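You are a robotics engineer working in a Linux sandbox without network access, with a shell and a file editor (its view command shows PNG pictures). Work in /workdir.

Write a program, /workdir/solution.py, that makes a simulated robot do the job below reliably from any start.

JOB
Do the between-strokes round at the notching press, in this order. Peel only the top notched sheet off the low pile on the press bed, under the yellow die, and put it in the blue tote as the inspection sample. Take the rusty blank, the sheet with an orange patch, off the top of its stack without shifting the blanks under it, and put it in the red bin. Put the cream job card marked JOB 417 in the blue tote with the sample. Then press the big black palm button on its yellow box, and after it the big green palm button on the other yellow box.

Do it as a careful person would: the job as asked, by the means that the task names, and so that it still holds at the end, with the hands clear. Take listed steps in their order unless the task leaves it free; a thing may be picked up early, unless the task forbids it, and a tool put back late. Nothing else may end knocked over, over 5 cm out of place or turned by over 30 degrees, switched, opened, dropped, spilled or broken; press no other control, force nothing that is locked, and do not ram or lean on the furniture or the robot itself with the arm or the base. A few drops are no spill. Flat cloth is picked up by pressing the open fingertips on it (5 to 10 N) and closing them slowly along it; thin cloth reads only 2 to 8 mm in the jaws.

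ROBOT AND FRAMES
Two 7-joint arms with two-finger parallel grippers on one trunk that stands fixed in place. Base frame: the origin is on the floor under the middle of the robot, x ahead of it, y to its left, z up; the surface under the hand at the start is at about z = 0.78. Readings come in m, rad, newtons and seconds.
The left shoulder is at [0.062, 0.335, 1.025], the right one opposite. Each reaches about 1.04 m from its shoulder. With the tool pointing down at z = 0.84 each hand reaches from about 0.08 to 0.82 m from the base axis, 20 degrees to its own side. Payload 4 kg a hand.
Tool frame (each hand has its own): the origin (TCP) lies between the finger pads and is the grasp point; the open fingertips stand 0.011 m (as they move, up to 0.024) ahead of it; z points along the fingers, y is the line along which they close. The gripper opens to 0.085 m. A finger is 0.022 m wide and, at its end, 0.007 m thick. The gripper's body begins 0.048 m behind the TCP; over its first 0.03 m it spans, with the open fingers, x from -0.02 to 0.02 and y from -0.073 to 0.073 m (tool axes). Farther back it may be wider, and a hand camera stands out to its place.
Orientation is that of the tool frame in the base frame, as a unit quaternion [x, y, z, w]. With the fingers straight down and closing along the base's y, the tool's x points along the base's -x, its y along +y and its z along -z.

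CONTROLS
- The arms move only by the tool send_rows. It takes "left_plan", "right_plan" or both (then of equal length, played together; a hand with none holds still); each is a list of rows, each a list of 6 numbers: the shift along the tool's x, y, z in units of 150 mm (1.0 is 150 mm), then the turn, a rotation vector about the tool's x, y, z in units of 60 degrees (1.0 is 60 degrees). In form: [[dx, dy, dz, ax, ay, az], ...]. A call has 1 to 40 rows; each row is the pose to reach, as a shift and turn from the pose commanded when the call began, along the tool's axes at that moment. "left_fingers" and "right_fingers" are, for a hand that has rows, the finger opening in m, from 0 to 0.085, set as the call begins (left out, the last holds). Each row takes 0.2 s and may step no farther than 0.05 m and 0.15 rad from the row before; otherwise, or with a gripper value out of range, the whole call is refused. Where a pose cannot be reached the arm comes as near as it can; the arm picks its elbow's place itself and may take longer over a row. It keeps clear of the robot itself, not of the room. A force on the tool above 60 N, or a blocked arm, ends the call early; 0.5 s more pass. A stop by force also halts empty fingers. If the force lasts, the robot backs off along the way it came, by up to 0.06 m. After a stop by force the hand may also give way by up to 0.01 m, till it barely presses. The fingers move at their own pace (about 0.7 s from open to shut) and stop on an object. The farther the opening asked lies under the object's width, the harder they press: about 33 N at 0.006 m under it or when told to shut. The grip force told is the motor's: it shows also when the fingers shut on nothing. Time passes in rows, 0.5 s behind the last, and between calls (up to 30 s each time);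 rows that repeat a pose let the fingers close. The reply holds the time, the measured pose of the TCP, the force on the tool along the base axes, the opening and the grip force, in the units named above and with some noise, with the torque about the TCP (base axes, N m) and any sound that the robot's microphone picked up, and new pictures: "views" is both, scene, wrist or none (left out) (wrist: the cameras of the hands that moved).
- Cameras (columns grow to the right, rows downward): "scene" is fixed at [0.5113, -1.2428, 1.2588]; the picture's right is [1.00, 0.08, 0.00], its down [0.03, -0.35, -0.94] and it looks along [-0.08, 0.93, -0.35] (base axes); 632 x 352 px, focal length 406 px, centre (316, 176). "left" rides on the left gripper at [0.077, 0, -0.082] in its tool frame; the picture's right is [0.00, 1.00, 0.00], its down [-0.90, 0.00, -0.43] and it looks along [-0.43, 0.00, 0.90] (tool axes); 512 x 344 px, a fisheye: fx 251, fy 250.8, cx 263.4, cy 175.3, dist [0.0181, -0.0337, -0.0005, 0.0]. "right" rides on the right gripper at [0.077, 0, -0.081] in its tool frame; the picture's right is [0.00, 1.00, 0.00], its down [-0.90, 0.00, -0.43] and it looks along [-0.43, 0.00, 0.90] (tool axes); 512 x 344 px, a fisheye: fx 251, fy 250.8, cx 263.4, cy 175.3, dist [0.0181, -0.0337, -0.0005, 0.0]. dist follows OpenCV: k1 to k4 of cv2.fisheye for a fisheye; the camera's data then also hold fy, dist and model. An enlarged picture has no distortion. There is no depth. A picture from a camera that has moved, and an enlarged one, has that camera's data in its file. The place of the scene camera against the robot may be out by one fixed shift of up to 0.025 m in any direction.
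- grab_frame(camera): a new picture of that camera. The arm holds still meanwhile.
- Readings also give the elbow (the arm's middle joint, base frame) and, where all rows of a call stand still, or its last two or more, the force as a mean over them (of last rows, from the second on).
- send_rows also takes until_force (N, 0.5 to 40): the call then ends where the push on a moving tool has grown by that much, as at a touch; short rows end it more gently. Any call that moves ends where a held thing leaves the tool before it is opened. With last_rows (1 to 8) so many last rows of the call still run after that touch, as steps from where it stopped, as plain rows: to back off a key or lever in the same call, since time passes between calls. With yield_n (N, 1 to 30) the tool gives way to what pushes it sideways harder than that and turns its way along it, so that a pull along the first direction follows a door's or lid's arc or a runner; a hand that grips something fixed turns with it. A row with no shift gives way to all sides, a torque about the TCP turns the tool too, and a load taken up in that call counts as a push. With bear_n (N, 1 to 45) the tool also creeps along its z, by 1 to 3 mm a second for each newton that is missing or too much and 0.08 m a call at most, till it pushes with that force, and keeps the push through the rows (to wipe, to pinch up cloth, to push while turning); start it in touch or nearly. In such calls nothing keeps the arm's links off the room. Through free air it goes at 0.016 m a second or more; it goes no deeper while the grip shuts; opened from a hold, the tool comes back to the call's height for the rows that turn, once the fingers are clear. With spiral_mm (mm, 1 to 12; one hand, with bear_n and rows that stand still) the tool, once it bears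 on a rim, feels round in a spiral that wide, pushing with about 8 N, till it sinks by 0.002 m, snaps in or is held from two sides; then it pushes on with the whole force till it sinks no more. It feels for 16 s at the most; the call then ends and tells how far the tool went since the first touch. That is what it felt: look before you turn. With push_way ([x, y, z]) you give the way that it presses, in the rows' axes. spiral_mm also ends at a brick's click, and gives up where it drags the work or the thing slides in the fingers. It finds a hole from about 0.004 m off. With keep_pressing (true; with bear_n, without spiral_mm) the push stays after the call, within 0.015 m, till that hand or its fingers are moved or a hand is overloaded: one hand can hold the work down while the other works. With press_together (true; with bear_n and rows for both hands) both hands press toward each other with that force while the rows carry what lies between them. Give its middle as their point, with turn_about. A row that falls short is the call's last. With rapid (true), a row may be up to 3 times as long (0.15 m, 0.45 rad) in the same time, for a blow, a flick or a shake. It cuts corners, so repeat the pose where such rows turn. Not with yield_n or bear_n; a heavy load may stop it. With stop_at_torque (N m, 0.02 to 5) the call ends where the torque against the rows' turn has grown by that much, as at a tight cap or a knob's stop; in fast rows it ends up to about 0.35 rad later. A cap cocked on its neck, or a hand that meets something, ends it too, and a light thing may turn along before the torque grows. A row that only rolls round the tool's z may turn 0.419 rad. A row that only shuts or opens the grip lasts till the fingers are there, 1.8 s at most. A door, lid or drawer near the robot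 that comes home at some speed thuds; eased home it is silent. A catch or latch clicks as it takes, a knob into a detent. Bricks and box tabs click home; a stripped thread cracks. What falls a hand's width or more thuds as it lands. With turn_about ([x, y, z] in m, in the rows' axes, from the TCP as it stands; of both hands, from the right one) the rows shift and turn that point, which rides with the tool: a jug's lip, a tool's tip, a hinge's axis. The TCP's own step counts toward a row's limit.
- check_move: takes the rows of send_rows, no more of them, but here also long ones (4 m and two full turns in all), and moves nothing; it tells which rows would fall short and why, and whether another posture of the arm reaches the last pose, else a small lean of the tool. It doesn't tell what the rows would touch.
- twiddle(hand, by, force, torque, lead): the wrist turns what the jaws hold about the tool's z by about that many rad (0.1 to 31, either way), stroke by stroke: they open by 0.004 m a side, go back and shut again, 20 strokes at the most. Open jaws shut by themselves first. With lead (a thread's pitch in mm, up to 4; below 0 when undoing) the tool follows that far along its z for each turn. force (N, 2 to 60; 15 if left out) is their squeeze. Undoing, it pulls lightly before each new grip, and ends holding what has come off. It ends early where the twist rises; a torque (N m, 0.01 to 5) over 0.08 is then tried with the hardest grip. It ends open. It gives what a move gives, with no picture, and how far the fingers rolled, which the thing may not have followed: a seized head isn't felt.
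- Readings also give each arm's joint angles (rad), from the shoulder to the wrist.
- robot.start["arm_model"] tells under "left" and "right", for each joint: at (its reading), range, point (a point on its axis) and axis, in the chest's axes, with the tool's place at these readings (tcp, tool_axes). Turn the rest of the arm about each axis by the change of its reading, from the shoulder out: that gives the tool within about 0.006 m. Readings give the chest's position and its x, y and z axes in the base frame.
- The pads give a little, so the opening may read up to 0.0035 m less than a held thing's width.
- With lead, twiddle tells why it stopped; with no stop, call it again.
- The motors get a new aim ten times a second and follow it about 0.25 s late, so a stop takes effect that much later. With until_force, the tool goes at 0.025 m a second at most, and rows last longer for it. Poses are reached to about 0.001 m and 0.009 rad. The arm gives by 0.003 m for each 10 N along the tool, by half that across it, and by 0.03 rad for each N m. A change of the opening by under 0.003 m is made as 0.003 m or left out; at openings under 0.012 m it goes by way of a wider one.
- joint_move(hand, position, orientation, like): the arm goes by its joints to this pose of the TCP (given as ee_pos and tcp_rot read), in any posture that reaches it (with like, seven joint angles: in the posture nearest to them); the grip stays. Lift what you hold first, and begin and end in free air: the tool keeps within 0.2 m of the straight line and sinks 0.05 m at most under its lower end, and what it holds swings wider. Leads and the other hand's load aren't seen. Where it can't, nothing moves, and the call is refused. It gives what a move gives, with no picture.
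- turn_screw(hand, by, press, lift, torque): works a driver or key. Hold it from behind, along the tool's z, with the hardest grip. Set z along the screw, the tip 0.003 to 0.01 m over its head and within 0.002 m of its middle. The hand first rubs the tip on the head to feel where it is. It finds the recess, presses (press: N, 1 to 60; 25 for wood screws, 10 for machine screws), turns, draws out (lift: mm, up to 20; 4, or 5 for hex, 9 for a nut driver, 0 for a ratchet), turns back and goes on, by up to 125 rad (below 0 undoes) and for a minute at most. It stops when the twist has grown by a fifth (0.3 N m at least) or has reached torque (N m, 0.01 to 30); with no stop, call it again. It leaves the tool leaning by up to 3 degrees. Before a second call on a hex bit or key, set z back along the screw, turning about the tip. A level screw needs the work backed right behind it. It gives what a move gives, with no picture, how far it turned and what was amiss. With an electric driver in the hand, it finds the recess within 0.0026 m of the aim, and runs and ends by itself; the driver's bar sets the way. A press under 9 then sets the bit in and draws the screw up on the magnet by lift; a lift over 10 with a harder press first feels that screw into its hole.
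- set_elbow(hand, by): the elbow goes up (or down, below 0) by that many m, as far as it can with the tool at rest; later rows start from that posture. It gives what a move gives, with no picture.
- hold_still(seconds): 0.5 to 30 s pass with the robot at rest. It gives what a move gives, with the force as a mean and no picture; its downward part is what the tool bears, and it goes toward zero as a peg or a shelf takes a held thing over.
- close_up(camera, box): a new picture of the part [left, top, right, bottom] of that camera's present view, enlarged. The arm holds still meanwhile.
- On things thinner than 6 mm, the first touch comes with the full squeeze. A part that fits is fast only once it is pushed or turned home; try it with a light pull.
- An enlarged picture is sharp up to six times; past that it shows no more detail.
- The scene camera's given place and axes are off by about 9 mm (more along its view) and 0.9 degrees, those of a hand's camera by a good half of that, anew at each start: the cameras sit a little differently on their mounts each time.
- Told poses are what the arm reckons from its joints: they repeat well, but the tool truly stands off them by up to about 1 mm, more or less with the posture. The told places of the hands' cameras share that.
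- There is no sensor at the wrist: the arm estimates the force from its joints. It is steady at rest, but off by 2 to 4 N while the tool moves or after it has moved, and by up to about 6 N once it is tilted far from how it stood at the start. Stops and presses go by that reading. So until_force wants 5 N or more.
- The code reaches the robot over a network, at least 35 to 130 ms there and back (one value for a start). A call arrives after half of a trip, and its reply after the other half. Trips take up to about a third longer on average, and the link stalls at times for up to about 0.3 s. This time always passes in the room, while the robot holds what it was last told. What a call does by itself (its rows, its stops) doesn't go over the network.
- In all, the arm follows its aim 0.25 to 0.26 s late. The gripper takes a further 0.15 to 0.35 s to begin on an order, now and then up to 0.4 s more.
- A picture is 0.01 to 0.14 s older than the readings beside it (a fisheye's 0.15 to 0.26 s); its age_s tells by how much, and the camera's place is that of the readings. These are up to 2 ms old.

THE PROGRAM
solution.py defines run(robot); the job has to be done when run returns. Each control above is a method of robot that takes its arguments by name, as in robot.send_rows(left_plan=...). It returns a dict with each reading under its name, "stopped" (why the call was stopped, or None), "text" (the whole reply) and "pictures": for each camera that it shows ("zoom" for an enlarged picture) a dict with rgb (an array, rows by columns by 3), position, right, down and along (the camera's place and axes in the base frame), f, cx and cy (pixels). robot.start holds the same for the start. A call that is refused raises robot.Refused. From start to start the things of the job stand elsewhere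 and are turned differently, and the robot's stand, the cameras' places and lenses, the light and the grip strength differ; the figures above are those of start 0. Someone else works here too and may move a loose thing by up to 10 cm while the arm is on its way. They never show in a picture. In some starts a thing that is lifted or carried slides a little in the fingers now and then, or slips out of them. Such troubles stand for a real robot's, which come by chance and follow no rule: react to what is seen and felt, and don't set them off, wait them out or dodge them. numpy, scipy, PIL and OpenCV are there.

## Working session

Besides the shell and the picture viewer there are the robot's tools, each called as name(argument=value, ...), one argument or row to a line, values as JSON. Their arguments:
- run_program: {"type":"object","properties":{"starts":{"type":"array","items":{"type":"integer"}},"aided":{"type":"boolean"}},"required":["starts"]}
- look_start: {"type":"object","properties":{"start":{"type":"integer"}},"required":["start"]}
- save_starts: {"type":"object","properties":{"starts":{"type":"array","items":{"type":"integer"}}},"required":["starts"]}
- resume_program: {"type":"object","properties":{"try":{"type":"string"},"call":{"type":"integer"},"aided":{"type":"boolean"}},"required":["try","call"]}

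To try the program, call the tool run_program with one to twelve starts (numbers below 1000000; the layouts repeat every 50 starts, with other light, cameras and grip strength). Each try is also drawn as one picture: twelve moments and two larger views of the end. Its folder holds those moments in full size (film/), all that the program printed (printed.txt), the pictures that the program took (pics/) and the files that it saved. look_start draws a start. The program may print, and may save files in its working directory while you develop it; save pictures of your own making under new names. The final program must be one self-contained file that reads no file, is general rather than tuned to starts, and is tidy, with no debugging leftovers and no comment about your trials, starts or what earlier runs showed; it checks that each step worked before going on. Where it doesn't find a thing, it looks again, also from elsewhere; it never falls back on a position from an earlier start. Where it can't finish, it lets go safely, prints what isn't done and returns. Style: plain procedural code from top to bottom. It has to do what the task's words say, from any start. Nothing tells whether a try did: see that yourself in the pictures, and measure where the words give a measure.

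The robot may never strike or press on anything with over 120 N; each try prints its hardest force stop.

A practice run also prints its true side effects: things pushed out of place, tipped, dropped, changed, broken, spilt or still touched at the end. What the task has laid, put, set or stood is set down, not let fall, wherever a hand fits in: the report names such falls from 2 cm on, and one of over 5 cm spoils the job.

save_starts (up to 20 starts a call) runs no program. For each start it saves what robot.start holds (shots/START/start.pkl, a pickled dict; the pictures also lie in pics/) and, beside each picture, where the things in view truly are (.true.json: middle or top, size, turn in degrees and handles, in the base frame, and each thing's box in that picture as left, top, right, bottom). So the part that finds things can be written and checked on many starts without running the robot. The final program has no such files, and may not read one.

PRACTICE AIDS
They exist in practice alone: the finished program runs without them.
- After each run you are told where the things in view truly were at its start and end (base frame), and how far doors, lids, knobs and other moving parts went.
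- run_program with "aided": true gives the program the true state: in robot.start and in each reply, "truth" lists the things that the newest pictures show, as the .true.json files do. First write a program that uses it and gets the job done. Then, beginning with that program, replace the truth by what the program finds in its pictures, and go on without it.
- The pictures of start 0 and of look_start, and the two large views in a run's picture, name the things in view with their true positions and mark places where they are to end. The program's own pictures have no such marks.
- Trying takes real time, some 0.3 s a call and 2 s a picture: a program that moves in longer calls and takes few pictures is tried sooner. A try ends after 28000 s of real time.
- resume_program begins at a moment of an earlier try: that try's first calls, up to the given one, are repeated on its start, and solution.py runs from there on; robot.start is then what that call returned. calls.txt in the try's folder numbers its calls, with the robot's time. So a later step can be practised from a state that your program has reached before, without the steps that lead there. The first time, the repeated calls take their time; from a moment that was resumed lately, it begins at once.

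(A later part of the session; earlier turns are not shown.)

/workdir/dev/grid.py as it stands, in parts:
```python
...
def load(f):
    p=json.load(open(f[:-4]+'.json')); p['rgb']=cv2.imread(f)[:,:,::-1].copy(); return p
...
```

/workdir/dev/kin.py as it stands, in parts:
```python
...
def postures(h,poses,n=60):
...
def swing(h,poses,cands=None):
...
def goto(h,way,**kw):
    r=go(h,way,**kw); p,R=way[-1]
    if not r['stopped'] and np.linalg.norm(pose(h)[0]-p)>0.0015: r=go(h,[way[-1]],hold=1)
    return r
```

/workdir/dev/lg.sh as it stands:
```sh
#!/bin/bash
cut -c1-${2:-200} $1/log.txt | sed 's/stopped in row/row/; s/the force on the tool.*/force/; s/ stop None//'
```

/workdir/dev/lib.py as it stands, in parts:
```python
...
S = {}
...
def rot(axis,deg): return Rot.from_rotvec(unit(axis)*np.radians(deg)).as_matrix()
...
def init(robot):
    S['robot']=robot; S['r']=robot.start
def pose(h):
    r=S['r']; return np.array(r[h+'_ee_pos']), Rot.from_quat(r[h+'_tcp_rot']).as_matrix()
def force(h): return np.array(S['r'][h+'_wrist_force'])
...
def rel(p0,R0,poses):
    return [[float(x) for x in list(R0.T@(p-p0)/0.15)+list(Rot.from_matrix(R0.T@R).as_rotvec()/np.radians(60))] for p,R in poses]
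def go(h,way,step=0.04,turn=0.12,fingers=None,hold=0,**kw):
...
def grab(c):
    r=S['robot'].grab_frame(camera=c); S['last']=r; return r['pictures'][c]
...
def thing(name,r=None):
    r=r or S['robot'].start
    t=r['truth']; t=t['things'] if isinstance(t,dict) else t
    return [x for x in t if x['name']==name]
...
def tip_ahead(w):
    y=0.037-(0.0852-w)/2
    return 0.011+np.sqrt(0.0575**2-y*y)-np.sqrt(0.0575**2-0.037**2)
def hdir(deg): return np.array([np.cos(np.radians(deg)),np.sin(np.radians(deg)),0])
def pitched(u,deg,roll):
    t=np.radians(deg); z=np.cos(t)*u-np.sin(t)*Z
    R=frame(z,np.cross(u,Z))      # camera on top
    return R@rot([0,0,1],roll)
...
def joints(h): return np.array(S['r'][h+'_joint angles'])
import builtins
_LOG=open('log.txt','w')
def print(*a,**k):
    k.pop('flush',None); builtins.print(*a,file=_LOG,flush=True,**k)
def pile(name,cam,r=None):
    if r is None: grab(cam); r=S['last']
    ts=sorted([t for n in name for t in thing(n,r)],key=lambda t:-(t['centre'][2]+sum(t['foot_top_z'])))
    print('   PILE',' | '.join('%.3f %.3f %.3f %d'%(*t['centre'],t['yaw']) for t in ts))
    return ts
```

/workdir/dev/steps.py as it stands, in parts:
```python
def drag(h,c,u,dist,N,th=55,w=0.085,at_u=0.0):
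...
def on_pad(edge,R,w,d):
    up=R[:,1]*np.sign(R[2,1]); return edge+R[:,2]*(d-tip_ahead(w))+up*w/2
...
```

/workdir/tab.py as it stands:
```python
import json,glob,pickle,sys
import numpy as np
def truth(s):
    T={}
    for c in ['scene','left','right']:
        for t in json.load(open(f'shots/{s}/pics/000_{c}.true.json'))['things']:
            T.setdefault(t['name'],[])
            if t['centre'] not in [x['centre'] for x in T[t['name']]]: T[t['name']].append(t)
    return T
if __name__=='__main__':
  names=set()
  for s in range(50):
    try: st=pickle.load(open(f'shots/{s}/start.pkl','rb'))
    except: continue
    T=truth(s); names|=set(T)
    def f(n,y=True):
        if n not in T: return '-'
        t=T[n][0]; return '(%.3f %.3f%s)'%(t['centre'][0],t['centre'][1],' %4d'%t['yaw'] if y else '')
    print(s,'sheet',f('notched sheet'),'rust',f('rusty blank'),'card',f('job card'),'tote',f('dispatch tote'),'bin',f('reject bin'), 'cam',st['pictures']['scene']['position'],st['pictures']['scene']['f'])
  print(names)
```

```bash
cd /workdir; cat >> dev/steps.py <<'E'
def top(name,h):
    grab(h); ts=thing(name,S['last'])
    if not ts: print('   not seen',name); return None
    t=max(ts,key=lambda t:t['centre'][2]+t['foot_top_z'][1]); print('   TOP',name,t['centre'],t['yaw'],'tilt',t['tilt'],t['foot_top_z']); return t
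def pinch(h,c,u,L,th,d,roll,name,extra=0.008,dbg=True):
    e=c-u*L/2; far=c+u*L/2; t=np.radians(th)
    def edge(phi): return far+L*(-np.cos(np.radians(phi))*u+np.sin(np.radians(phi))*Z)
    R=pitched(u,th,roll); wc=d*np.tan(t); w=wc+0.012
    p=on_pad(e,R,wc,d)
    go(h,[(p-0.006*u-0.06*R[:,2]+0.01*Z,R)],fingers=w); print(joints(h))
    goto(h,[(p-0.004*u+0.002*Z,R),(p,R)],step=0.01,hold=1)
    go(h,[(p,R)],fingers=0,hold=3); top(name,h)
    way=[]
    for k in range(1,17):
        ph=th*k/16; way.append((on_pad(edge(ph),R,d*np.tan(np.radians(th-ph)),d)+extra*u*k/16,R))
    if dbg:
        go(h,way[:5],hold=1); top(name,h)
        go(h,way[5:10],hold=1); top(name,h)
        go(h,way[10:],hold=1); top(name,h)
    else: go(h,way,hold=1)
    p,_=pose(h)
    go(h,[(p+0.02*Z,R),(p+0.05*Z-0.05*u,R),(p+0.17*Z-0.17*u,R)],step=0.03,hold=1)
    t=top(name,h); p,R=pose(h)
    loc=R.T@(t['centre']-p); print('RESULT',name,th,'in hand',loc,'depth',tip_ahead(0)-(loc[2]-L/2))
    return loc[2]+L/2,loc[0]
def place_simple(h,name,cont,reach,side,half,th=55):
    tt=thing(cont)[0]; tc=np.array(tt['centre']); tc[2]=0.784
    best=[]
    for s in ((90,-90) if cont=='dispatch tote' else (0,180)):
        for roll in (90,-90):
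            u=hdir(tt['yaw']+s); far=tc+half*u
            def at(th,up,back=0): R=pitched(u,th,roll); return far+up*Z-back*u-R@np.array([side,0,reach]),R
            poses=[at(80,0.19,0.04),at(80,0.02,0.04),at(th+3,0.01),at(th,0)]
            cs=postures(h,poses)
            print(s,roll,cs[0][0] if cs else None)
            if cs: best.append((cs[0][0],poses,cs,u))
    _,poses,cs,u=min(best,key=lambda b:b[0])
    swing(h,poses,cs); top(name,h)
    go(h,poses[1:3],step=0.02,hold=1)
    go(h,[(poses[3][0]-0.01*Z,poses[3][1])],step=0.002,until_force=5); top(name,h)
    go(h,[pose(h)],fingers=0.02,hold=3); top(name,h)
    p,R=pose(h)
    go(h,[(p-0.06*R[:,2],R),(p-0.06*R[:,2]+0.15*Z,R)],step=0.02); top(name,h)
E
cat > dev/e7.py <<'E'
def run(robot):
    init(robot)
    for h,name,names,D,th,cont,half in [('right','notched sheet',['notched sheet'],0.046,53,'dispatch tote',0.075),('left','rusty blank',['rusty blank','steel blank'],0.042,45,'reject bin',0.062)]:
        t=thing(name)[0]; c=np.array(t['centre']); u=hdir(t['yaw']+90); L=0.12
        R=pitched(u,55,0)
        swing(h,[(c-0.2*u+0.2*Z,R),(c,R),(c-0.1*u+0.05*Z,R),(c-0.1*u,pitched(u,45,90))])
        pile(names,h)
        drag(h,c,u,D,7)
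        t=pile(names,h)[0]; c=np.array(t['centre']); u=hdir(t['yaw']+90)
        reach,side=pinch(h,c,u,L,th,0.032,90,name)
        pile(names,h)
        place_simple(h,name,cont,reach,side,half,58)
E
cat dev/lib.py dev/kin.py dev/steps.py dev/e7.py > solution.py
```

```text
(no output)
```

run_program(
  starts=[1],
  aided=true,
)

```text
start 1: the program crashed; ended at 37 s after 21 calls; force stops 0; side effects: none; picture: runs/010_start1/film.png
truly, at the start (base frame, m): notched sheet middle [0.819, -0.153, 0.787], turned -77.0 degrees; dispatch tote middle [0.33, -0.59, 0.84], turned 8.0 degrees; rusty blank middle [0.702, 0.284, 0.88], turned -90.0 degrees; reject bin middle [0.316, 0.354, 0.842], turned 137.0 degrees; job card middle [0.338, -0.09, 0.811], turned -90.0 degrees; black palm button middle [0.535, 0.03, 0.849], slid to -0.0 (shut 0.0, open 0.006); green palm button middle [0.535, -0.35, 0.849], slid to -0.0 (shut 0.0, open 0.006); counter reset button middle [0.515, 0.205, 0.852], slid to -0.0 (shut 0.0, open 0.005); sanding block middle [0.338, -0.09, 0.795], turned -90.0 degrees; mode selector middle [0.53, 0.3, 0.854], turned to 0.0 degrees (shut 0.0, open 60.0); stop button middle [0.52, 0.365, 0.852], slid to -0.0 (shut 0.0, open 0.005)
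truly, at the end (base frame, m): notched sheet middle [0.811, -0.155, 0.787], turned -77.0 degrees; dispatch tote middle [0.33, -0.59, 0.84], turned 8.0 degrees; rusty blank middle [0.702, 0.284, 0.88], turned -90.0 degrees; reject bin middle [0.316, 0.354, 0.842], turned 137.0 degrees; job card middle [0.338, -0.09, 0.811], turned -90.0 degrees; black palm button middle [0.535, 0.03, 0.849], slid to -0.0 (shut 0.0, open 0.006); green palm button middle [0.535, -0.35, 0.849], slid to -0.0 (shut 0.0, open 0.006); shank nut middle [0.939, -0.199, 1.039], turned to 0.0 degrees (shut 0.0, open 360.0); notched sheet middle [0.807, -0.147, 0.781], turned -82.0 degrees; notched sheet middle [0.81, -0.148, 0.783], turned -81.0 degrees; notched sheet middle [0.812, -0.146, 0.783], turned -82.0 degrees; notched sheet middle [0.815, -0.147, 0.785], turned -81.0 degrees; notched sheet middle [0.817, -0.15, 0.786], turned -78.0 degrees; notched sheet middle [0.811, -0.144, 0.782], turned -83.0 degrees; steel blank middle [0.967, -0.156, 0.915], turned -90.0 degrees; counter reset button middle [0.515, 0.205, 0.852], slid to -0.0 (shut 0.0, open 0.005)
truly, parts that move: black palm button slides from 0 (shut) to 6 (open) mm: -0 at the start, -0 to -0 on the way, -0 at the end; green palm button slides from 0 (shut) to 6 (open) mm: -0 at the start, -0 to -0 on the way, -0 at the end; counter reset button slides from 0 (shut) to 5 (open) mm: -0 at the start, -0 to -0 on the way, -0 at the end; mode selector turns from 0 (shut) to 60 (open) degrees: 0 at the start, 0 to 0 on the way, 0 at the end; stop button slides from 0 (shut) to 5 (open) mm: -0 at the start, -0 to -0 on the way, -0 at the end; shank nut turns from 0 (shut) to 360 (open) degrees: 0 at the start, 0 to 0 on the way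, 0 at the end; stripper plate slides from 0 (shut) to 14 (open) mm: -0 at the start, -0 to -0 on the way, -0 at the end
Traceback (most recent call last):
  File "solution.py", line 226, in run
    place_simple(h,name,cont,reach,side,half,58)
    ~~~~~~~~~~~~^^^^^^^^^^^^^^^^^^^^^^^^^^^^^^^^
  File "solution.py", line 208, in place_simple
    _,poses,cs,u=min(best,key=lambda b:b[0])
                 ~~~^^^^^^^^^^^^^^^^^^^^^^^^
ValueError: min() iterable argument is empty
```

```bash
cd /workdir; for d in runs/010*; do dev/lg.sh $d 150; done
```

```text
swing right t=9.7 cost 1.22 [-0.21  0.42 -0.6   1.81  0.66  0.43 -0.58] [-0.173  0.408 -0.55   1.813  0.618  0.419 -0.539] err 0.4 w 0.0851 None
   PILE 0.819 -0.153 0.787 -77 | 0.817 -0.150 0.786 -79 | 0.815 -0.147 0.785 -81 | 0.813 -0.149 0.784 -80 | 0.812 -0.146 0.783 -82 | 0.810 -0.148 0.78
go right t=12.7 [ 0.8209 -0.152   0.8105] err 0.8mm F [0.6 0.9 0.2] w 0.0851 0.1
go right t=15.2 [ 0.8225 -0.152   0.8023] err 8.0mm F [1.2 1.5 0.1] w 0.0851 0.5 stop row 9 (right hand): force
tip [ 0.8199 -0.1526  0.7869]
go right t=16.5 [ 0.8224 -0.1519  0.802 ] err 0.3mm F [0.7 0.7 6.6] w 0.0856 0.4
go right t=19.9 [ 0.7798 -0.1612  0.8016] err 2.5mm F [2.2 3.1 7.4] w 0.0851 0.2
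go right t=21.7 [ 0.7576 -0.1666  0.8644] err 7.7mm F [-0.1  0.9 -0.7] w 0.0851 0.0
   PILE 0.780 -0.162 0.787 -77 | 0.815 -0.150 0.786 -79 | 0.814 -0.147 0.785 -81 | 0.812 -0.149 0.784 -80 | 0.811 -0.146 0.783 -82 | 0.809 -0.148 0.78
go right t=25.1 [ 0.7024 -0.1796  0.8493] err 0.8mm F [-0.5  1.9 -1.2] w 0.0544 0.0
[ 0.229  0.717  0.002  1.744 -0.003  0.037 -1.569]
go right t=27.5 [ 0.7443 -0.1707  0.7925] err 0.8mm F [ 0.2  0.7 -0.4] w 0.0544 0.0
go right t=29.3 [ 0.7453 -0.1696  0.7995] err 7.7mm F [-2.8  1.   7.4] w 0.0163 19.8
   TOP notched sheet [0.803, -0.156, 0.786] -77.0 tilt 0 [0.785, 0.787]
go right t=30.8 [ 0.7411 -0.1716  0.8123] err 9.9mm F [-0.2  2.7 -2. ] w 0.0 16.8 stop row 5 (right hand): the held thing left the tool; th
   TOP notched sheet [0.811, -0.155, 0.787] -77.0 tilt 0 [0.786, 0.787]
go right t=32.7 [ 0.7545 -0.168   0.8503] err 0.3mm F [-0.4  1.1 -0.5] w 0.0 15.8
   TOP notched sheet [0.811, -0.155, 0.787] -77.0 tilt 0 [0.786, 0.787]
go right t=34.7 [ 0.7803 -0.1616  0.876 ] err 0.7mm F [ 0.7  2.4 -0.8] w 0.0 16.1
   TOP notched sheet [0.811, -0.155, 0.787] -77.0 tilt 0 [0.786, 0.787]
go right t=37.3 [ 0.6145 -0.1999  1.0467] err 0.7mm F [ 0.3  0.7 -0.5] w 0.0 15.9
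   TOP notched sheet [0.811, -0.155, 0.787] -77.0 tilt 0 [0.786, 0.787]
RESULT notched sheet 53 in hand [-0.0004 -0.0042  0.3287] depth -0.24450412625426166
   PILE 0.811 -0.155 0.787 -77 | 0.817 -0.150 0.786 -78 | 0.815 -0.147 0.785 -81 | 0.813 -0.149 0.784 -80 | 0.812 -0.146 0.783 -82 | 0.810 -0.148 0.78
90 90 None
90 -90 None
-90 90 None
-90 -90 None
```

```bash
cd /workdir; cat >> dev/steps.py <<'E'
def raw(h,base,way,**kw):
    a={h+'_plan':rel(*base,way)}
    if 'fingers' in kw: a[h+'_fingers']=kw.pop('fingers')
    a.update(kw); S['r']=r=S['robot'].send_rows(**a); p,R=pose(h)
    print('raw',h,'t=%.1f'%r['clock'],p,'off',(p-way[-1][0])*1000,'F',force(h),'w',r[h+'_width'],r[h+'_grip_force'],r['stopped'])
    return way[-1]
def pinch2(h,c,u,L,th,d,roll,name,pre=0.007,extra=0.004):
    e=c-u*L/2; far=c+u*L/2; t=np.radians(th)
    def edge(phi): return far+L*(-np.cos(np.radians(phi))*u+np.sin(np.radians(phi))*Z)
    R=pitched(u,th,roll); wc=d*np.tan(t); w=wc+0.008; n=R[:,1]*np.sign(R[2,1])
    p=on_pad(e,R,wc,d)-n*0.004
    go(h,[(p-0.006*u-0.05*R[:,2]+0.01*Z,R)],fingers=w); print(joints(h))
    goto(h,[(p+0.006*Z,R)],step=0.01,hold=1)
    go(h,[(p-0.008*Z,R)],step=0.002,until_force=5); p1,_=pose(h); print('touch at',(p1-p)*1000)
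    cmd=raw(h,pose(h),[(p1-pre*Z,R)]*3); top(name,h)
    cmd=raw(h,cmd,[cmd]*3,fingers=0.0); top(name,h)
    way=[]
    for k in range(1,17):
        ph=th*k/16; way.append((on_pad(edge(ph),R,d*np.tan(np.radians(th-ph)),d)+extra*u*k/16+(p1-p-pre*Z)*(1-k/16),R))
    for part in (way[:4],way[4:10],way[10:]):
        cmd=raw(h,cmd,part); t=top(name,h)
        if S['r']['stopped']: return None
    p,R=pose(h); loc=R.T@(t['centre']-p); print('RESULT',name,th,'in hand',loc,'depth',tip_ahead(0)-(loc[2]-L/2))
    return way
E
cat > dev/e8.py <<'E'
def run(robot):
    init(robot)
    for h,name,names,D,ths in [('right','notched sheet',['notched sheet'],0.042,(53,46,40))]:
        t=thing(name)[0]; c0=np.array(t['centre']); c=c0.copy(); u=hdir(t['yaw']+90); L=0.12
        R=pitched(u,55,0)
        swing(h,[(c-0.2*u+0.2*Z,R),(c,R),(c-0.1*u+0.05*Z,R),(c-0.1*u,pitched(u,45,90))])
        for th in ths:
            need=D-(c0-c)@u
            if need>0.004:
                go(h,[(c-0.06*u+0.08*Z,pitched(u,55,0))])
                drag(h,c,u,need+0.003,8)
                t=pile(names,h)[0]; c=np.array(t['centre'])
            way=pinch2(h,c,u,L,th,0.032,90,name)
            if way:
                go(h,[way[8]],fingers=0.04,step=0.01); go(h,way[8::-1],step=0.01)
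            p,R=pose(h); go(h,[(p-0.03*u+0.01*Z,R),(p-0.05*u+0.08*Z,R)],step=0.01,fingers=0.05)
            t=pile(names,h)[0]; c=np.array(t['centre'])
E
cat dev/lib.py dev/kin.py dev/steps.py dev/e8.py > solution.py
```

```text
(no output)
```

run_program(
  starts=[1],
  aided=true,
)

```text
start 1: the program ran to its end; ended at 109 s after 67 calls; force stops 0; side effects: none; picture: runs/011_start1/film.png
truly, at the start (base frame, m): notched sheet middle [0.819, -0.153, 0.787], turned -77.0 degrees; dispatch tote middle [0.33, -0.59, 0.84], turned 8.0 degrees; rusty blank middle [0.702, 0.284, 0.88], turned -90.0 degrees; reject bin middle [0.316, 0.354, 0.842], turned 137.0 degrees; job card middle [0.338, -0.09, 0.811], turned -90.0 degrees; black palm button middle [0.535, 0.03, 0.849], slid to -0.0 (shut 0.0, open 0.006); green palm button middle [0.535, -0.35, 0.849], slid to -0.0 (shut 0.0, open 0.006); counter reset button middle [0.515, 0.205, 0.852], slid to -0.0 (shut 0.0, open 0.005); sanding block middle [0.338, -0.09, 0.795], turned -90.0 degrees; mode selector middle [0.53, 0.3, 0.854], turned to 0.0 degrees (shut 0.0, open 60.0); stop button middle [0.52, 0.365, 0.852], slid to -0.0 (shut 0.0, open 0.005)
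truly, at the end (base frame, m): notched sheet middle [0.801, -0.158, 0.787], turned -77.0 degrees; dispatch tote middle [0.33, -0.59, 0.84], turned 8.0 degrees; rusty blank middle [0.702, 0.284, 0.88], turned -90.0 degrees; reject bin middle [0.316, 0.354, 0.842], turned 137.0 degrees; job card middle [0.338, -0.09, 0.811], turned -90.0 degrees; black palm button middle [0.535, 0.03, 0.849], slid to -0.0 (shut 0.0, open 0.006); green palm button middle [0.535, -0.35, 0.849], slid to -0.0 (shut 0.0, open 0.006); notched sheet middle [0.807, -0.147, 0.781], turned -82.0 degrees; notched sheet middle [0.815, -0.147, 0.785], turned -81.0 degrees; notched sheet middle [0.818, -0.149, 0.786], turned -79.0 degrees; steel blank middle [0.967, -0.156, 0.915], turned -90.0 degrees; steel offcut middle [0.927, -0.356, 0.788], turned -90.0 degrees; stripper plate middle [0.982, -0.155, 0.932], slid to -0.0 (shut 0.0, open 0.014); shank nut middle [0.939, -0.199, 1.039], turned to 0.0 degrees (shut 0.0, open 360.0); mobile phone middle [0.956, -0.345, 0.801], turned -81.0 degrees; strapped blank bundle middle [0.866, 0.085, 0.828], turned -90.0 degrees
truly, parts that move: black palm button slides from 0 (shut) to 6 (open) mm: -0 at the start, -0 to -0 on the way, -0 at the end; green palm button slides from 0 (shut) to 6 (open) mm: -0 at the start, -0 to -0 on the way, -0 at the end; counter reset button slides from 0 (shut) to 5 (open) mm: -0 at the start, -0 to -0 on the way, -0 at the end; mode selector turns from 0 (shut) to 60 (open) degrees: 0 at the start, 0 to 0 on the way, 0 at the end; stop button slides from 0 (shut) to 5 (open) mm: -0 at the start, -0 to -0 on the way, -0 at the end; shank nut turns from 0 (shut) to 360 (open) degrees: 0 at the start, 0 to 0 on the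 way, 0 at the end; stripper plate slides from 0 (shut) to 14 (open) mm: -0 at the start, -0 to -0 on the way, -0 at the end
```

```bash
cd /workdir; for d in runs/011*; do dev/lg.sh $d 150 | grep -v '^go'; done
```

```text
swing right t=9.8 cost 1.22 [-0.21  0.42 -0.6   1.81  0.66  0.43 -0.58] [-0.175  0.41  -0.55   1.812  0.604  0.421 -0.532] err 0.2 w 0.0851 None
tip [ 0.8192 -0.1533  0.787 ]
   PILE 0.778 -0.162 0.787 -76 | 0.815 -0.150 0.786 -79 | 0.813 -0.147 0.785 -81 | 0.812 -0.149 0.784 -80 | 0.811 -0.146 0.783 -82 | 0.809 -0.148 0.78
[ 0.227  0.738 -0.002  1.749  0.024  0.01  -1.597]
touch at [ 0.776   0.1907 -1.9401]
raw right t=30.8 [ 0.7404 -0.1705  0.7861] off [1.  0.4 5.4] F [0.4 1.3 6.3] w 0.0515 3.3 None
   TOP notched sheet [0.779, -0.162, 0.786] -76.0 tilt 0 [0.786, 0.787]
raw right t=32.9 [ 0.7428 -0.1699  0.7914] off [ 3.4  1.  10.7] F [-0.6  0.6  9.9] w 0.0384 19.0 None
   TOP notched sheet [0.78, -0.162, 0.786] -76.0 tilt 0 [0.786, 0.787]
raw right t=34.4 [ 0.7382 -0.1709  0.8086] off [-1.0724  0.0323 -0.7919] F [ 0.5  2.3 -0.6] w 0.0 16.5 row 4 (right hand): the held thing l
   TOP notched sheet [0.809, -0.156, 0.787] -77.0 tilt 0 [0.786, 0.787]
   PILE 0.809 -0.156 0.787 -77 | 0.817 -0.150 0.786 -79 | 0.815 -0.147 0.785 -81 | 0.813 -0.149 0.784 -80 | 0.812 -0.146 0.783 -82 | 0.810 -0.148 0.78
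tip [ 0.8103 -0.1559  0.7869]
   PILE 0.779 -0.163 0.787 -77 | 0.815 -0.150 0.786 -79 | 0.813 -0.147 0.785 -81 | 0.812 -0.149 0.784 -80 | 0.811 -0.146 0.783 -82 | 0.809 -0.148 0.78
[ 0.204  0.747 -0.037  1.887 -0.099 -0.257 -1.464]
touch at [ 0.5522 -0.0759 -2.066 ]
raw right t=59.8 [ 0.7361 -0.1727  0.7866] off [0.4 0.5 6.1] F [-1.3  1.6  6.8] w 0.0429 3.5 None
   TOP notched sheet [0.779, -0.163, 0.786] -77.0 tilt 0 [0.785, 0.787]
raw right t=61.6 [ 0.7391 -0.1722  0.7914] off [ 3.4  1.  10.9] F [-0.3  1.8  9. ] w 0.0304 20.0 None
   TOP notched sheet [0.78, -0.163, 0.786] -77.0 tilt 0 [0.786, 0.787]
raw right t=63.0 [ 0.7382 -0.172   0.8113] off [0.9611 0.7939 5.1244] F [-2.   2.2  4.8] w 0.0208 19.6 None
   TOP notched sheet [0.782, -0.162, 0.798] -77.0 tilt 11 [0.786, 0.81]
raw right t=64.8 [ 0.7481 -0.1703  0.8451] off [1.935  0.3568 5.7377] F [0.  1.3 3.8] w 0.0083 20.3 None
   TOP notched sheet [0.789, -0.161, 0.817] -77.0 tilt 31 [0.786, 0.848]
raw right t=66.7 [ 0.765  -0.1661  0.8671] off [-0.4082  0.0379 -0.6189] F [-1.2  1.7 -1.2] w 0.0008 13.0 None
   TOP notched sheet [0.799, -0.158, 0.83] -77.0 tilt 46 [0.786, 0.873]
RESULT notched sheet 46 in hand [-0.0004  0.0003  0.051 ] depth 0.033243865104933955
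   PILE 0.802 -0.158 0.787 -77 | 0.817 -0.150 0.786 -79 | 0.815 -0.147 0.785 -81 | 0.813 -0.149 0.784 -80 | 0.810 -0.148 0.783 -81 | 0.807 -0.147 0.78
tip [ 0.8024 -0.1579  0.7868]
   PILE 0.778 -0.164 0.787 -77 | 0.816 -0.150 0.786 -79 | 0.814 -0.147 0.785 -81 | 0.812 -0.149 0.784 -80 | 0.811 -0.146 0.783 -82 | 0.810 -0.148 0.78
[ 0.113  0.792 -0.155  1.991 -0.134 -0.51  -1.368]
touch at [ 0.7508  0.4471 -2.0465]
raw right t=95.4 [ 0.7328 -0.1743  0.7862] off [0.6 0.  6.2] F [-1.6  1.9  6.3] w 0.0368 3.2 None
   TOP notched sheet [0.778, -0.163, 0.786] -77.0 tilt 0 [0.785, 0.787]
raw right t=97.1 [ 0.7355 -0.1735  0.7906] off [ 3.3  0.8 10.6] F [-0.3  2.1  9.5] w 0.0248 19.5 None
   TOP notched sheet [0.779, -0.163, 0.786] -77.0 tilt 0 [0.785, 0.787]
raw right t=98.5 [ 0.7349 -0.1736  0.8079] off [0.5681 0.2763 4.6747] F [-1.8  1.3  4.3] w 0.0179 20.1 None
   TOP notched sheet [0.78, -0.163, 0.796] -77.0 tilt 9 [0.786, 0.806]
raw right t=100.4 [ 0.7427 -0.172   0.8377] off [1.1848 0.3205 4.9337] F [0.3 1.4 4.8] w 0.0077 19.9 None
   TOP notched sheet [0.786, -0.162, 0.813] -77.0 tilt 26 [0.786, 0.84]
raw right t=102.2 [ 0.7563 -0.169   0.8582] off [-0.3031 -0.0601 -0.9288] F [0.2 1.5 0.3] w 0.0008 12.9 None
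   TOP notched sheet [0.793, -0.16, 0.825] -77.0 tilt 40 [0.786, 0.864]
RESULT notched sheet 40 in hand [-0.0005  0.0008  0.0503] depth 0.03392019958141184
   PILE 0.801 -0.158 0.787 -77 | 0.818 -0.149 0.786 -79 | 0.815 -0.147 0.785 -81 | 0.813 -0.149 0.784 -80 | 0.810 -0.148 0.783 -81 | 0.807 -0.147 0.78
```

```bash
cd /workdir; cat > dev/e9.py <<'E'
def run(robot):
    init(robot)
    for h,name,names,D,th,cont,half in [('right','notched sheet',['notched sheet'],0.045,40,'dispatch tote',0.075),('left','rusty blank',['rusty blank','steel blank'],0.042,42,'reject bin',0.062)]:
        t=thing(name)[0]; c=np.array(t['centre']); u=hdir(t['yaw']+90); L=0.12
        R=pitched(u,55,0)
        swing(h,[(c-0.2*u+0.2*Z,R),(c,R),(c-0.1*u+0.05*Z,R),(c-0.1*u,pitched(u,45,90))])
        pile(names,h)
        drag(h,c,u,D,7)
        t=pile(names,h)[0]; c=np.array(t['centre']); u=hdir(t['yaw']+90)
        pinch2(h,c,u,L,th,0.031,90,name)
        p,R=pose(h)
        go(h,[(p+0.02*Z,R),(p+0.05*Z-0.05*u,R),(p+0.17*Z-0.17*u,R)],step=0.03,hold=1)
        t=top(name,h); p,R=pose(h); loc=R.T@(t['centre']-p); print(loc)
        pile(names,h)
        place_simple(h,name,cont,loc[2]+L/2,loc[0],half,58)
    h='right'; name='job card'
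    t=thing(name)[0]; c=np.array(t['centre']); u=hdir(180); L=0.076
    R=pitched(u,65,0)
    swing(h,[(c-0.1*u+0.2*Z,R),(c,R),(c-0.1*u+0.05*Z,R),(c-0.05*u,pitched(u,45,90))])
    pile([name,'sanding block'],h)
    drag(h,c+0.001*Z,u,0.018,5,th=65,w=0.06,at_u=0.01)
    pile([name,'sanding block'],'scene')
    t=top(name,h)
E
cat dev/lib.py dev/kin.py dev/steps.py dev/e9.py > solution.py
```

```text
(no output)
```

run_program(
  starts=[1],
  aided=true,
)

```text
start 1: the program ran to its end; ended at 136 s after 75 calls; force stops 0; side effects: none; picture: runs/012_start1/film.png
truly, at the start (base frame, m): notched sheet middle [0.819, -0.153, 0.787], turned -77.0 degrees; dispatch tote middle [0.33, -0.59, 0.84], turned 8.0 degrees; rusty blank middle [0.702, 0.284, 0.88], turned -90.0 degrees; reject bin middle [0.316, 0.354, 0.842], turned 137.0 degrees; job card middle [0.338, -0.09, 0.811], turned -90.0 degrees; black palm button middle [0.535, 0.03, 0.849], slid to -0.0 (shut 0.0, open 0.006); green palm button middle [0.535, -0.35, 0.849], slid to -0.0 (shut 0.0, open 0.006); counter reset button middle [0.515, 0.205, 0.852], slid to -0.0 (shut 0.0, open 0.005); sanding block middle [0.338, -0.09, 0.795], turned -90.0 degrees; mode selector middle [0.53, 0.3, 0.854], turned to 0.0 degrees (shut 0.0, open 60.0); stop button middle [0.52, 0.365, 0.852], slid to -0.0 (shut 0.0, open 0.005)
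truly, at the end (base frame, m): notched sheet middle [0.326, -0.573, 0.784], turned -173.0 degrees; dispatch tote middle [0.33, -0.59, 0.84], turned 8.0 degrees; rusty blank middle [0.316, 0.356, 0.784], turned -133.0 degrees; reject bin middle [0.317, 0.353, 0.843], turned 137.0 degrees; job card middle [0.356, -0.09, 0.811], turned -90.0 degrees; black palm button middle [0.535, 0.03, 0.849], slid to -0.0 (shut 0.0, open 0.006); green palm button middle [0.535, -0.35, 0.849], slid to -0.0 (shut 0.0, open 0.006); sanding block middle [0.338, -0.09, 0.795], turned -90.0 degrees; stop button middle [0.52, 0.365, 0.852], slid to -0.0 (shut 0.0, open 0.005); mode selector middle [0.53, 0.3, 0.854], turned to 0.0 degrees (shut 0.0, open 60.0); start button middle [0.52, 0.415, 0.852], slid to -0.0 (shut 0.0, open 0.005); counter reset button middle [0.515, 0.205, 0.852], slid to -0.0 (shut 0.0, open 0.005); emergency stop knob middle [0.535, 0.48, 0.869], slid to 0.0 (shut 0.0, open 0.008); steel blank middle [0.702, 0.284, 0.879], turned -91.0 degrees; steel blank middle [0.701, 0.284, 0.879], turned -91.0 degrees; steel blank middle [0.701, 0.284, 0.878], turned -90.0 degrees
truly, parts that move: black palm button slides from 0 (shut) to 6 (open) mm: -0 at the start, -0 to -0 on the way, -0 at the end; green palm button slides from 0 (shut) to 6 (open) mm: -0 at the start, -0 to -0 on the way, -0 at the end; counter reset button slides from 0 (shut) to 5 (open) mm: -0 at the start, -0 to -0 on the way, -0 at the end; mode selector turns from 0 (shut) to 60 (open) degrees: 0 at the start, 0 to 0.1 on the way, 0 at the end; stop button slides from 0 (shut) to 5 (open) mm: -0 at the start, -0 to -0 on the way, -0 at the end; shank nut turns from 0 (shut) to 360 (open) degrees: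 0 at the start, 0 to 0 on the way, 0 at the end; stripper plate slides from 0 (shut) to 14 (open) mm: -0 at the start, -0 to -0 on the way, -0 at the end; mains isolator turns from 0 (shut) to 90 (open) degrees: 90 at the start, 90 to 90 on the way, 90 at the end
```

```bash
cd /workdir; for d in runs/012*; do dev/lg.sh $d 150 | tail -n +26; done
```

```text
go right t=39.9 [ 0.5897 -0.2063  1.0296] err 1.2mm F [ 0.3  1.8 -2.3] w 0.0008 13.0
   TOP notched sheet [0.628, -0.197, 0.994] -77.0 tilt 41 [0.955, 1.034]
[-0.0001  0.0016  0.0531]
   PILE 0.628 -0.198 0.994 -77 | 0.817 -0.150 0.786 -79 | 0.815 -0.147 0.785 -81 | 0.813 -0.149 0.784 -80 | 0.812 -0.146 0.783 -82 | 0.810 -0.148 0.78
90 90 0.5370642010640658
90 -90 0.4264217572727557
-90 90 1.2866211285578475
-90 -90 0.8741894846242607
swing right t=46.4 cost 0.43 [-0.76  0.22  0.09  1.49 -0.12  1.57 -2.15] [-0.747  0.222  0.103  1.494 -0.117  1.571 -2.142] err 0.5 w 0.0008 None
   TOP notched sheet [0.325, -0.565, 1.033] -172.0 tilt 100 [0.973, 1.093]
go right t=49.6 [ 0.3269 -0.5701  0.8931] err 0.3mm F [ 0.   1.  -0.8] w 0.0008 12.9
go right t=52.1 [ 0.3281 -0.5738  0.88  ] err 10.2mm F [1.9 0.2 1.6] w 0.0008 13.0 stop row 10 (right hand): force
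   TOP notched sheet [0.323, -0.545, 0.835] -172.0 tilt 122 [0.784, 0.886]
go right t=54.0 [ 0.3276 -0.573   0.8798] err 1.0mm F [1.4 0.  0.6] w 0.02 0.3
   TOP notched sheet [0.323, -0.548, 0.832] -172.0 tilt 127 [0.784, 0.881]
go right t=56.8 [ 0.3316 -0.6041  1.0809] err 0.5mm F [ 1.1  2.2 -0.4] w 0.02 0.0
   TOP notched sheet [0.326, -0.573, 0.784] -173.0 tilt 180 [0.784, 0.785]
swing left t=65.4 cost 0.69 [-0.82 -0.07 -0.91  1.97  0.01  0.6  -0.11] [-0.735 -0.059 -0.84   1.969  0.047  0.609 -0.15 ] err 0.4 w 0.0851 None
   PILE 0.702 0.284 0.880 -90 | 0.702 0.284 0.879 -91 | 0.702 0.285 0.876 -91 | 0.701 0.285 0.875 -92
go left t=68.5 [0.7046 0.2837 0.9036] err 0.4mm F [-0.6  0.5 -0.7] w 0.0851 0.0
go left t=70.9 [0.7051 0.2836 0.8949] err 7.5mm F [-1.4 -0.3 -0.5] w 0.0851 0.1 stop row 9 (left hand): force
tip [0.7024 0.2836 0.8795]
go left t=72.3 [0.7061 0.2837 0.8941] err 1.3mm F [-2.9  0.1  7. ] w 0.0856 0.2
go left t=75.4 [0.6657 0.284  0.8943] err 1.6mm F [1.2 1.2 7.1] w 0.0856 0.3
go left t=77.2 [0.6429 0.2833 0.9576] err 7.3mm F [-1.8  0.  -1.6] w 0.0851 0.1
   PILE 0.663 0.284 0.880 -89 | 0.701 0.284 0.879 -91
go left t=80.6 [0.5719 0.2833 0.9264] err 0.9mm F [-1.2  0.  -1.2] w 0.036 0.1
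[-0.141  0.407 -0.407  2.318  2.485  0.496 -1.025]
go left t=82.6 [0.6154 0.2822 0.8882] err 1.1mm F [-1.9  0.7 -0.3] w 0.036 0.1
go left t=84.5 [0.6155 0.2833 0.882 ] err 7.4mm F [-1.5  0.3 -0.3] w 0.036 0.0 stop row 7 (left hand): force
touch at [ 0.536   0.1385 -0.6316]
raw left t=85.7 [0.6164 0.2826 0.8809] off [ 0.9 -0.7  5.9] F [-0.5  0.5 10. ] w 0.0355 0.0 None
   TOP rusty blank [0.663, 0.284, 0.88] -89.0 tilt 0 [0.88, 0.881]
raw left t=87.4 [0.6174 0.2827 0.8833] off [ 1.9 -0.6  8.3] F [-2.5  1.  10.1] w 0.0256 19.8 None
   TOP rusty blank [0.663, 0.284, 0.88] -89.0 tilt 0 [0.879, 0.88]
raw left t=88.8 [0.618  0.2822 0.9034] off [ 0.2866 -1.1064  4.6441] F [-3.2  0.5  4.5] w 0.0176 19.6 None
   TOP rusty blank [0.665, 0.284, 0.891] -89.0 tilt 11 [0.879, 0.903]
raw left t=90.6 [0.6275 0.2829 0.9344] off [ 1.6422 -0.5001  5.3062] F [-1.6  0.   3.6] w 0.0064 19.6 None
   TOP rusty blank [0.672, 0.284, 0.909] -89.0 tilt 29 [0.879, 0.938]
raw left t=92.6 [0.6419 0.2838 0.9548] off [-0.9698  0.1514 -0.9539] F [-1.1  0.6 -2.9] w 0.0008 12.7 None
   TOP rusty blank [0.68, 0.285, 0.922] -89.0 tilt 42 [0.881, 0.962]
RESULT rusty blank 42 in hand [-0.0008 -0.0009  0.0503] depth 0.033939406887644616
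go left t=96.4 [0.4714 0.2805 1.1257] err 1.1mm F [-2.5  0.9 -2.2] w 0.0008 12.5
   TOP rusty blank [0.509, 0.282, 1.092] -89.0 tilt 42 [1.052, 1.133]
[-0.0012  0.0001  0.0505]
   PILE 0.509 0.282 1.092 -89 | 0.702 0.284 0.879 -91 | 0.701 0.284 0.879 -91 | 0.701 0.285 0.876 -91
0 90 0.30809331410544205
0 -90 0.2937840996156805
180 90 None
180 -90 None
swing left t=102.6 cost 0.29 [ 0.45 -0.05  0.39  1.8   0.13  1.52  2.25] [ 0.539 -0.056  0.476  1.805  0.136  1.525  2.238] err 0.9 w 0.0008 None
   TOP rusty blank [0.308, 0.361, 1.033] -133.0 tilt 100 [0.974, 1.093]
go left t=105.8 [0.3094 0.3593 0.8899] err 0.9mm F [-0.2 -1.3 -2.4] w 0.0008 12.9
go left t=107.5 [0.311  0.3584 0.8838] err 16.4mm F [ 0.2 -0.7 -1.9] w 0.0008 13.4 stop row 5 (left hand): force
   TOP rusty blank [0.294, 0.376, 0.839] -133.0 tilt 119 [0.786, 0.893]
go left t=109.3 [0.3108 0.3587 0.8841] err 0.5mm F [ 0.  -0.5  0.2] w 0.02 0.0
   TOP rusty blank [0.295, 0.375, 0.834] -133.0 tilt 124 [0.784, 0.884]
go left t=112.1 [0.3326 0.3369 1.0859] err 1.7mm F [-0.3 -0.7 -0.3] w 0.02 0.0
   TOP rusty blank [0.316, 0.356, 0.784] -133.0 tilt 180 [0.784, 0.785]
swing right t=126.2 cost 1.50 [ 0.24  0.69 -0.4   1.12  0.01  1.74  2.54] [ 0.232  0.689 -0.426  1.126  0.023  1.733  2.524] err 0.5 w 0.02 None
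   PILE 0.338 -0.090 0.811 -90 | 0.338 -0.090 0.795 -90
go right t=128.9 [ 0.325  -0.0898  0.8425] err 1.2mm F [ 0.9 -1.4  0.9] w 0.06 0.1
go right t=130.9 [ 0.3257 -0.0895  0.8337] err 7.8mm F [ 0.6 -2.3  1.5] w 0.06 0.1 stop row 7 (right hand): force
tip [ 0.3276 -0.0895  0.8118]
go right t=132.2 [ 0.3261 -0.09    0.8335] err 0.7mm F [ 0.1 -2.5  5.9] w 0.06 0.3
go right t=134.2 [ 0.3438 -0.0896  0.8335] err 0.5mm F [-1.  -1.3  5.2] w 0.0605 1.0
go right t=136.0 [ 0.363  -0.0903  0.9019] err 1.9mm F [ 1.5 -1.4 -0.7] w 0.06 0.1
   PILE 0.356 -0.090 0.811 -90 | 0.338 -0.090 0.795 -90
   TOP job card [0.356, -0.09, 0.811] -90.0 tilt 0 [0.81, 0.812]
```

```bash
cd /workdir; cat > dev/coll.py <<'E'
def hand_balls(w):
    tip=tip_ahead(w); a=0.8*(1-w/0.085)
    ky=0.0306+0.0315*np.cos(a)+0.0038*np.sin(a); kz=-0.0835+0.0315*np.sin(a)-0.0038*np.cos(a)
    B=[]
    for s in (-1,1):
        for x in (-1,1):
            B+=[(x*0.007,s*(w/2+0.004),tip-k,0.004) for k in (0.004,0.018,0.033)]
            f=np.array([w/2+0.0245,tip-0.051]); k=np.array([ky,kz])
            B+=[(x*0.011,s*y,z,0.009) for y,z in (f,(f+k)/2,k)]
    B+=[(0,0,z,0.04) for z in (-0.09,-0.115,-0.14)]+[(0,0,z,0.047) for z in (-0.18,-0.22,-0.26,-0.31)]
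    B+=[(0.082,0,-0.088,0.024),(-0.048,0,-0.09,0.026),(0.06,0.027,-0.152,0.024),(0.06,-0.027,-0.152,0.024)]
    return np.array(B)
def gap(p,R,w,boxes):
    B=hand_balls(w); P=p+B[:,:3]@R.T; best=1.0
    for c,yaw,size in boxes:
        d=np.abs((P-c)@rot(Z,yaw))-np.array(size)/2
        best=min(best,(np.linalg.norm(np.clip(d,0,None),axis=1)+np.clip(d.max(1),None,0)-B[:,3]).min())
    return best
E
cat > dev/study.py <<'E'
import sys,pickle,types
sys.path.insert(0,'/workdir')
from tab import truth
src=''.join(open('/workdir/dev/'+f).read() for f in ['lib.py','kin.py','steps.py','coll.py']).replace("open('log.txt','w')","sys.stdout")
exec(src)
for s in range(50):
    st=pickle.load(open(f'/workdir/shots/{s}/start.pkl','rb')); init(types.SimpleNamespace(start=st)); T={k:v[0] for k,v in truth(s).items()}
    box=lambda n:(np.array(T[n]['centre']),T[n]['yaw'],T[n]['size'])
    sh=np.array(T['notched sheet']['centre']); bk=sh+[-0.284,0.183,0]; gr=sh+[-0.284,-0.197,0]
    fix=[(np.array([b[0],b[1],0.8175]),0,(0.08,0.08,0.075)) for b in (bk,gr)]+[(np.array([bk[0]-0.125,0,0.76]),0,(0.39,2,0.04))]
    obs=[box('dispatch tote'),box('reject bin')]+fix
    u=hdir(13); e=sh-0.102*u; out=[]
    for th in (36,41,46):
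        wc=0.031*np.tan(np.radians(th)); g=[]
        for roll in (90,-90):
            R=pitched(u,th,roll); n=R[:,1]*np.sign(R[2,1]); g.append(gap(on_pad(e,R,wc,0.031)-n*0.005,R,wc+0.01,obs))
        out.append('%4d'%(1000*max(g)))
    cd=np.array(T['job card']['centre']); co=[]
    for hd in (180,90,-90,0):
        u=hdir(hd); L=0.076 if hd in (0,180) else 0.127; e=cd-u*(L/2+0.017); b=[]
        for roll in (90,-90):
            R=pitched(u,48,roll); p=on_pad(e,R,0.022,0.02); g=gap(p,R,0.032,obs[:-1]); cs=postures('right',[(p+0.2*Z,R),(p,R)],30)
            if cs: b.append((g,cs[0][0]))
        co.append('%4d/%.1f'%(1000*max(b)[0],min(x[1] for x in b)) if b else '   -    ')
    pl=[]
    for h,n,hs in (('right','dispatch tote',(90,-90)),('left','reject bin',(0,180))):
        c=np.array(T[n]['centre']); c[2]=0.784
        for k in hs:
            u=hdir(T[n]['yaw']+k); b=[]
            for roll in (90,-90):
                def at(th,up,back): R=pitched(u,th,roll); return c+(0.06-back)*u+up*Z-R[:,2]*0.112,R
                cs=postures(h,[at(85,0.19,0.04),at(85,0.02,0.04),at(62,0,0)],30)
                if cs: b.append(cs[0][0])
            pl.append('%4.1f'%min(b) if b else '  - ')
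    print('%2d'%s,'pile',*out,'card',*co,'place',*pl)
E
time python3 dev/study.py
```

```text
 0 pile   20   23   28 card   26/3.3   75/0.4  -46/0.8    -     place  1.3  0.4  0.7  0.1
 1 pile   20   23   28 card   40/2.6  115/1.5   78/3.2  189/3.9 place  0.3  0.5  0.1  4.9
 2 pile   13   23   28 card   36/1.9  -51/3.7   -2/3.4   83/3.0 place  0.2   -    -   0.2
 3 pile    5   23   28 card   43/2.1    5/4.2    -      161/1.2 place  4.5  0.2  0.1   - 
 4 pile   20   23   28 card   80/2.6  110/1.1  -46/1.0    -     place  0.4  0.5  0.3  0.4
 5 pile   20   23   28 card   25/4.0    4/0.6  -54/2.1    -     place  0.4  0.2  0.2  0.3
 6 pile   20   23   28 card   75/3.0   15/1.0   41/4.0  163/2.4 place  0.2  3.1  0.2  2.7
 7 pile   20   23   28 card   44/2.2  -12/3.1    -      122/0.9 place  0.2   -   0.2   - 
 8 pile   20   23   28 card    3/2.5  -52/0.5  -64/0.8    -     place  0.2  2.8  0.4  0.5
 9 pile   20   23   28 card   89/1.8  -12/0.9  -22/1.3    -     place  0.2  2.1  0.3  0.3
10 pile   20   23   28 card   69/2.6    9/0.9   60/1.0    -     place  0.3  0.1  1.6  0.1
11 pile   20   23   28 card   53/2.3   -8/0.4  -44/0.6    -     place  0.3  0.3  0.7  0.3
12 pile   20   23   28 card   50/2.6   11/1.8  -61/1.2    -     place  0.2  0.2  0.3  0.6
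13 pile   20   23   28 card   73/3.6   18/0.3   31/1.0    -     place  0.4  0.4  0.3  0.2
14 pile   20   23   28 card   75/2.7  -24/1.2  -39/1.0    -     place  0.2  2.9  0.2  1.4
15 pile   20   23   28 card   48/2.6  -43/1.0   61/1.1    -     place  0.2  0.2   -   0.2
16 pile   20   23   28 card   20/2.1  -63/3.8    -       25/0.8 place   -   0.2   -   0.2
17 pile   20   23   28 card   69/1.8   32/3.6   21/3.4  185/3.1 place  3.2  0.2  3.2  0.1
18 pile   20   23   28 card   43/1.8  -29/0.7  -64/0.9    -     place  0.5  0.3  0.3  0.4
19 pile   20   23   28 card   16/2.7  -39/1.3  -64/1.0    -     place  0.3  0.9  0.3  0.3
20 pile   20   23   28 card    -       68/0.3    -       39/1.2 place  1.3  0.1   -   0.2
21 pile   20   23   28 card   55/3.7   27/1.0    -       68/0.8 place  1.9  0.2  1.9  0.1
22 pile   20   23   28 card   24/2.4  -51/0.4   58/0.8    -     place  0.9  0.2  0.3  0.3
23 pile   20   23   28 card   43/2.5   27/1.8   25/3.1  153/4.0 place  0.2  3.9   -   0.3
24 pile   12   23   28 card    2/3.1   21/2.1    -       71/0.9 place   -   0.2   -   0.2
25 pile    7   23   28 card   36/2.7  -52/1.4  -47/3.2   25/3.8 place  0.1  0.4  0.2  0.2
26 pile   20   23   28 card   43/2.0  -13/3.5    -      117/1.0 place  0.2   -    -   0.2
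27 pile   20   23   28 card   44/2.7  -51/3.1    -       76/0.9 place  3.9  0.2   -   0.3
28 pile   20   23   28 card   51/2.7    0/0.4  -13/0.6    -     place  0.7  0.3  0.3  0.3
29 pile  -10    9   28 card   43/2.1   -5/3.1    -      124/0.9 place  0.3  0.3  0.4   - 
30 pile   10   23   28 card   43/2.1   -5/3.5    -      142/0.9 place  0.2  4.1  3.2  0.2
31 pile   20   23   28 card   41/2.0    -       46/1.9    -     place  0.1  1.5  0.2  1.5
32 pile   20   23   28 card   48/1.8  -19/0.7   50/1.3    -     place  0.2  0.2  1.6  0.2
33 pile   20   23   28 card   43/3.0  -12/2.5    -      115/0.9 place   -   0.2  3.4  0.2
34 pile   20   23   28 card   54/2.7    8/1.2   63/1.0    -     place  0.3  0.3  0.3  0.3
35 pile   20   23   28 card   76/3.5   51/1.0    -       61/0.8 place  0.2  1.1  0.8  0.1
36 pile   20   23   28 card   46/1.9   18/4.2   10/4.6  136/1.5 place  0.1   -    -   0.2
37 pile   20   23   28 card   43/2.2  117/3.5    -      171/0.9 place  2.4  0.2  0.3  0.3
38 pile    4   23   28 card   43/3.3   13/2.1    -       82/0.9 place  0.2   -   0.3   - 
39 pile    6   23   28 card    4/3.2   -7/1.1  -64/4.8   41/1.8 place  0.2  2.3  0.2  1.0
40 pile   20   23   28 card   43/1.8  -30/4.1    1/4.3   99/1.9 place  0.2   -   0.2  4.2
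41 pile  -53  -40  -28 card   17/2.8  -37/2.3    -       85/1.1 place  0.3  0.3  0.4  0.3
42 pile  -21  -14   -1 card   23/2.4   25/0.4  -35/0.8    -     place  0.3  0.3  3.0  0.7
43 pile   20   23   28 card   45/3.4   82/1.6   15/2.1    -     place  0.3  0.3   -   0.1
44 pile   20   23   28 card    7/2.3  -60/3.3    -       35/0.9 place  0.2   -   0.2   - 
45 pile   20   23   28 card   49/2.2   -7/0.3   15/0.8    -     place  0.3  0.7  0.3  0.3
46 pile   20   23   28 card   36/2.4  -48/0.3  -23/0.7    -     place  0.2  0.2  0.2  0.3
47 pile   20   23   28 card   89/2.5   37/2.7   36/1.6    -     place  0.3  0.3  0.2   - 
48 pile   20   23   28 card   61/1.9   46/0.3    3/0.8    -     place  0.3  0.2  0.1  0.4
49 pile  -17    2   23 card   33/2.4  -38/2.8    -      109/0.9 place  0.2  2.5  0.3  0.4
real	0m57.519s
user	0m57.314s
sys	0m0.148s
```

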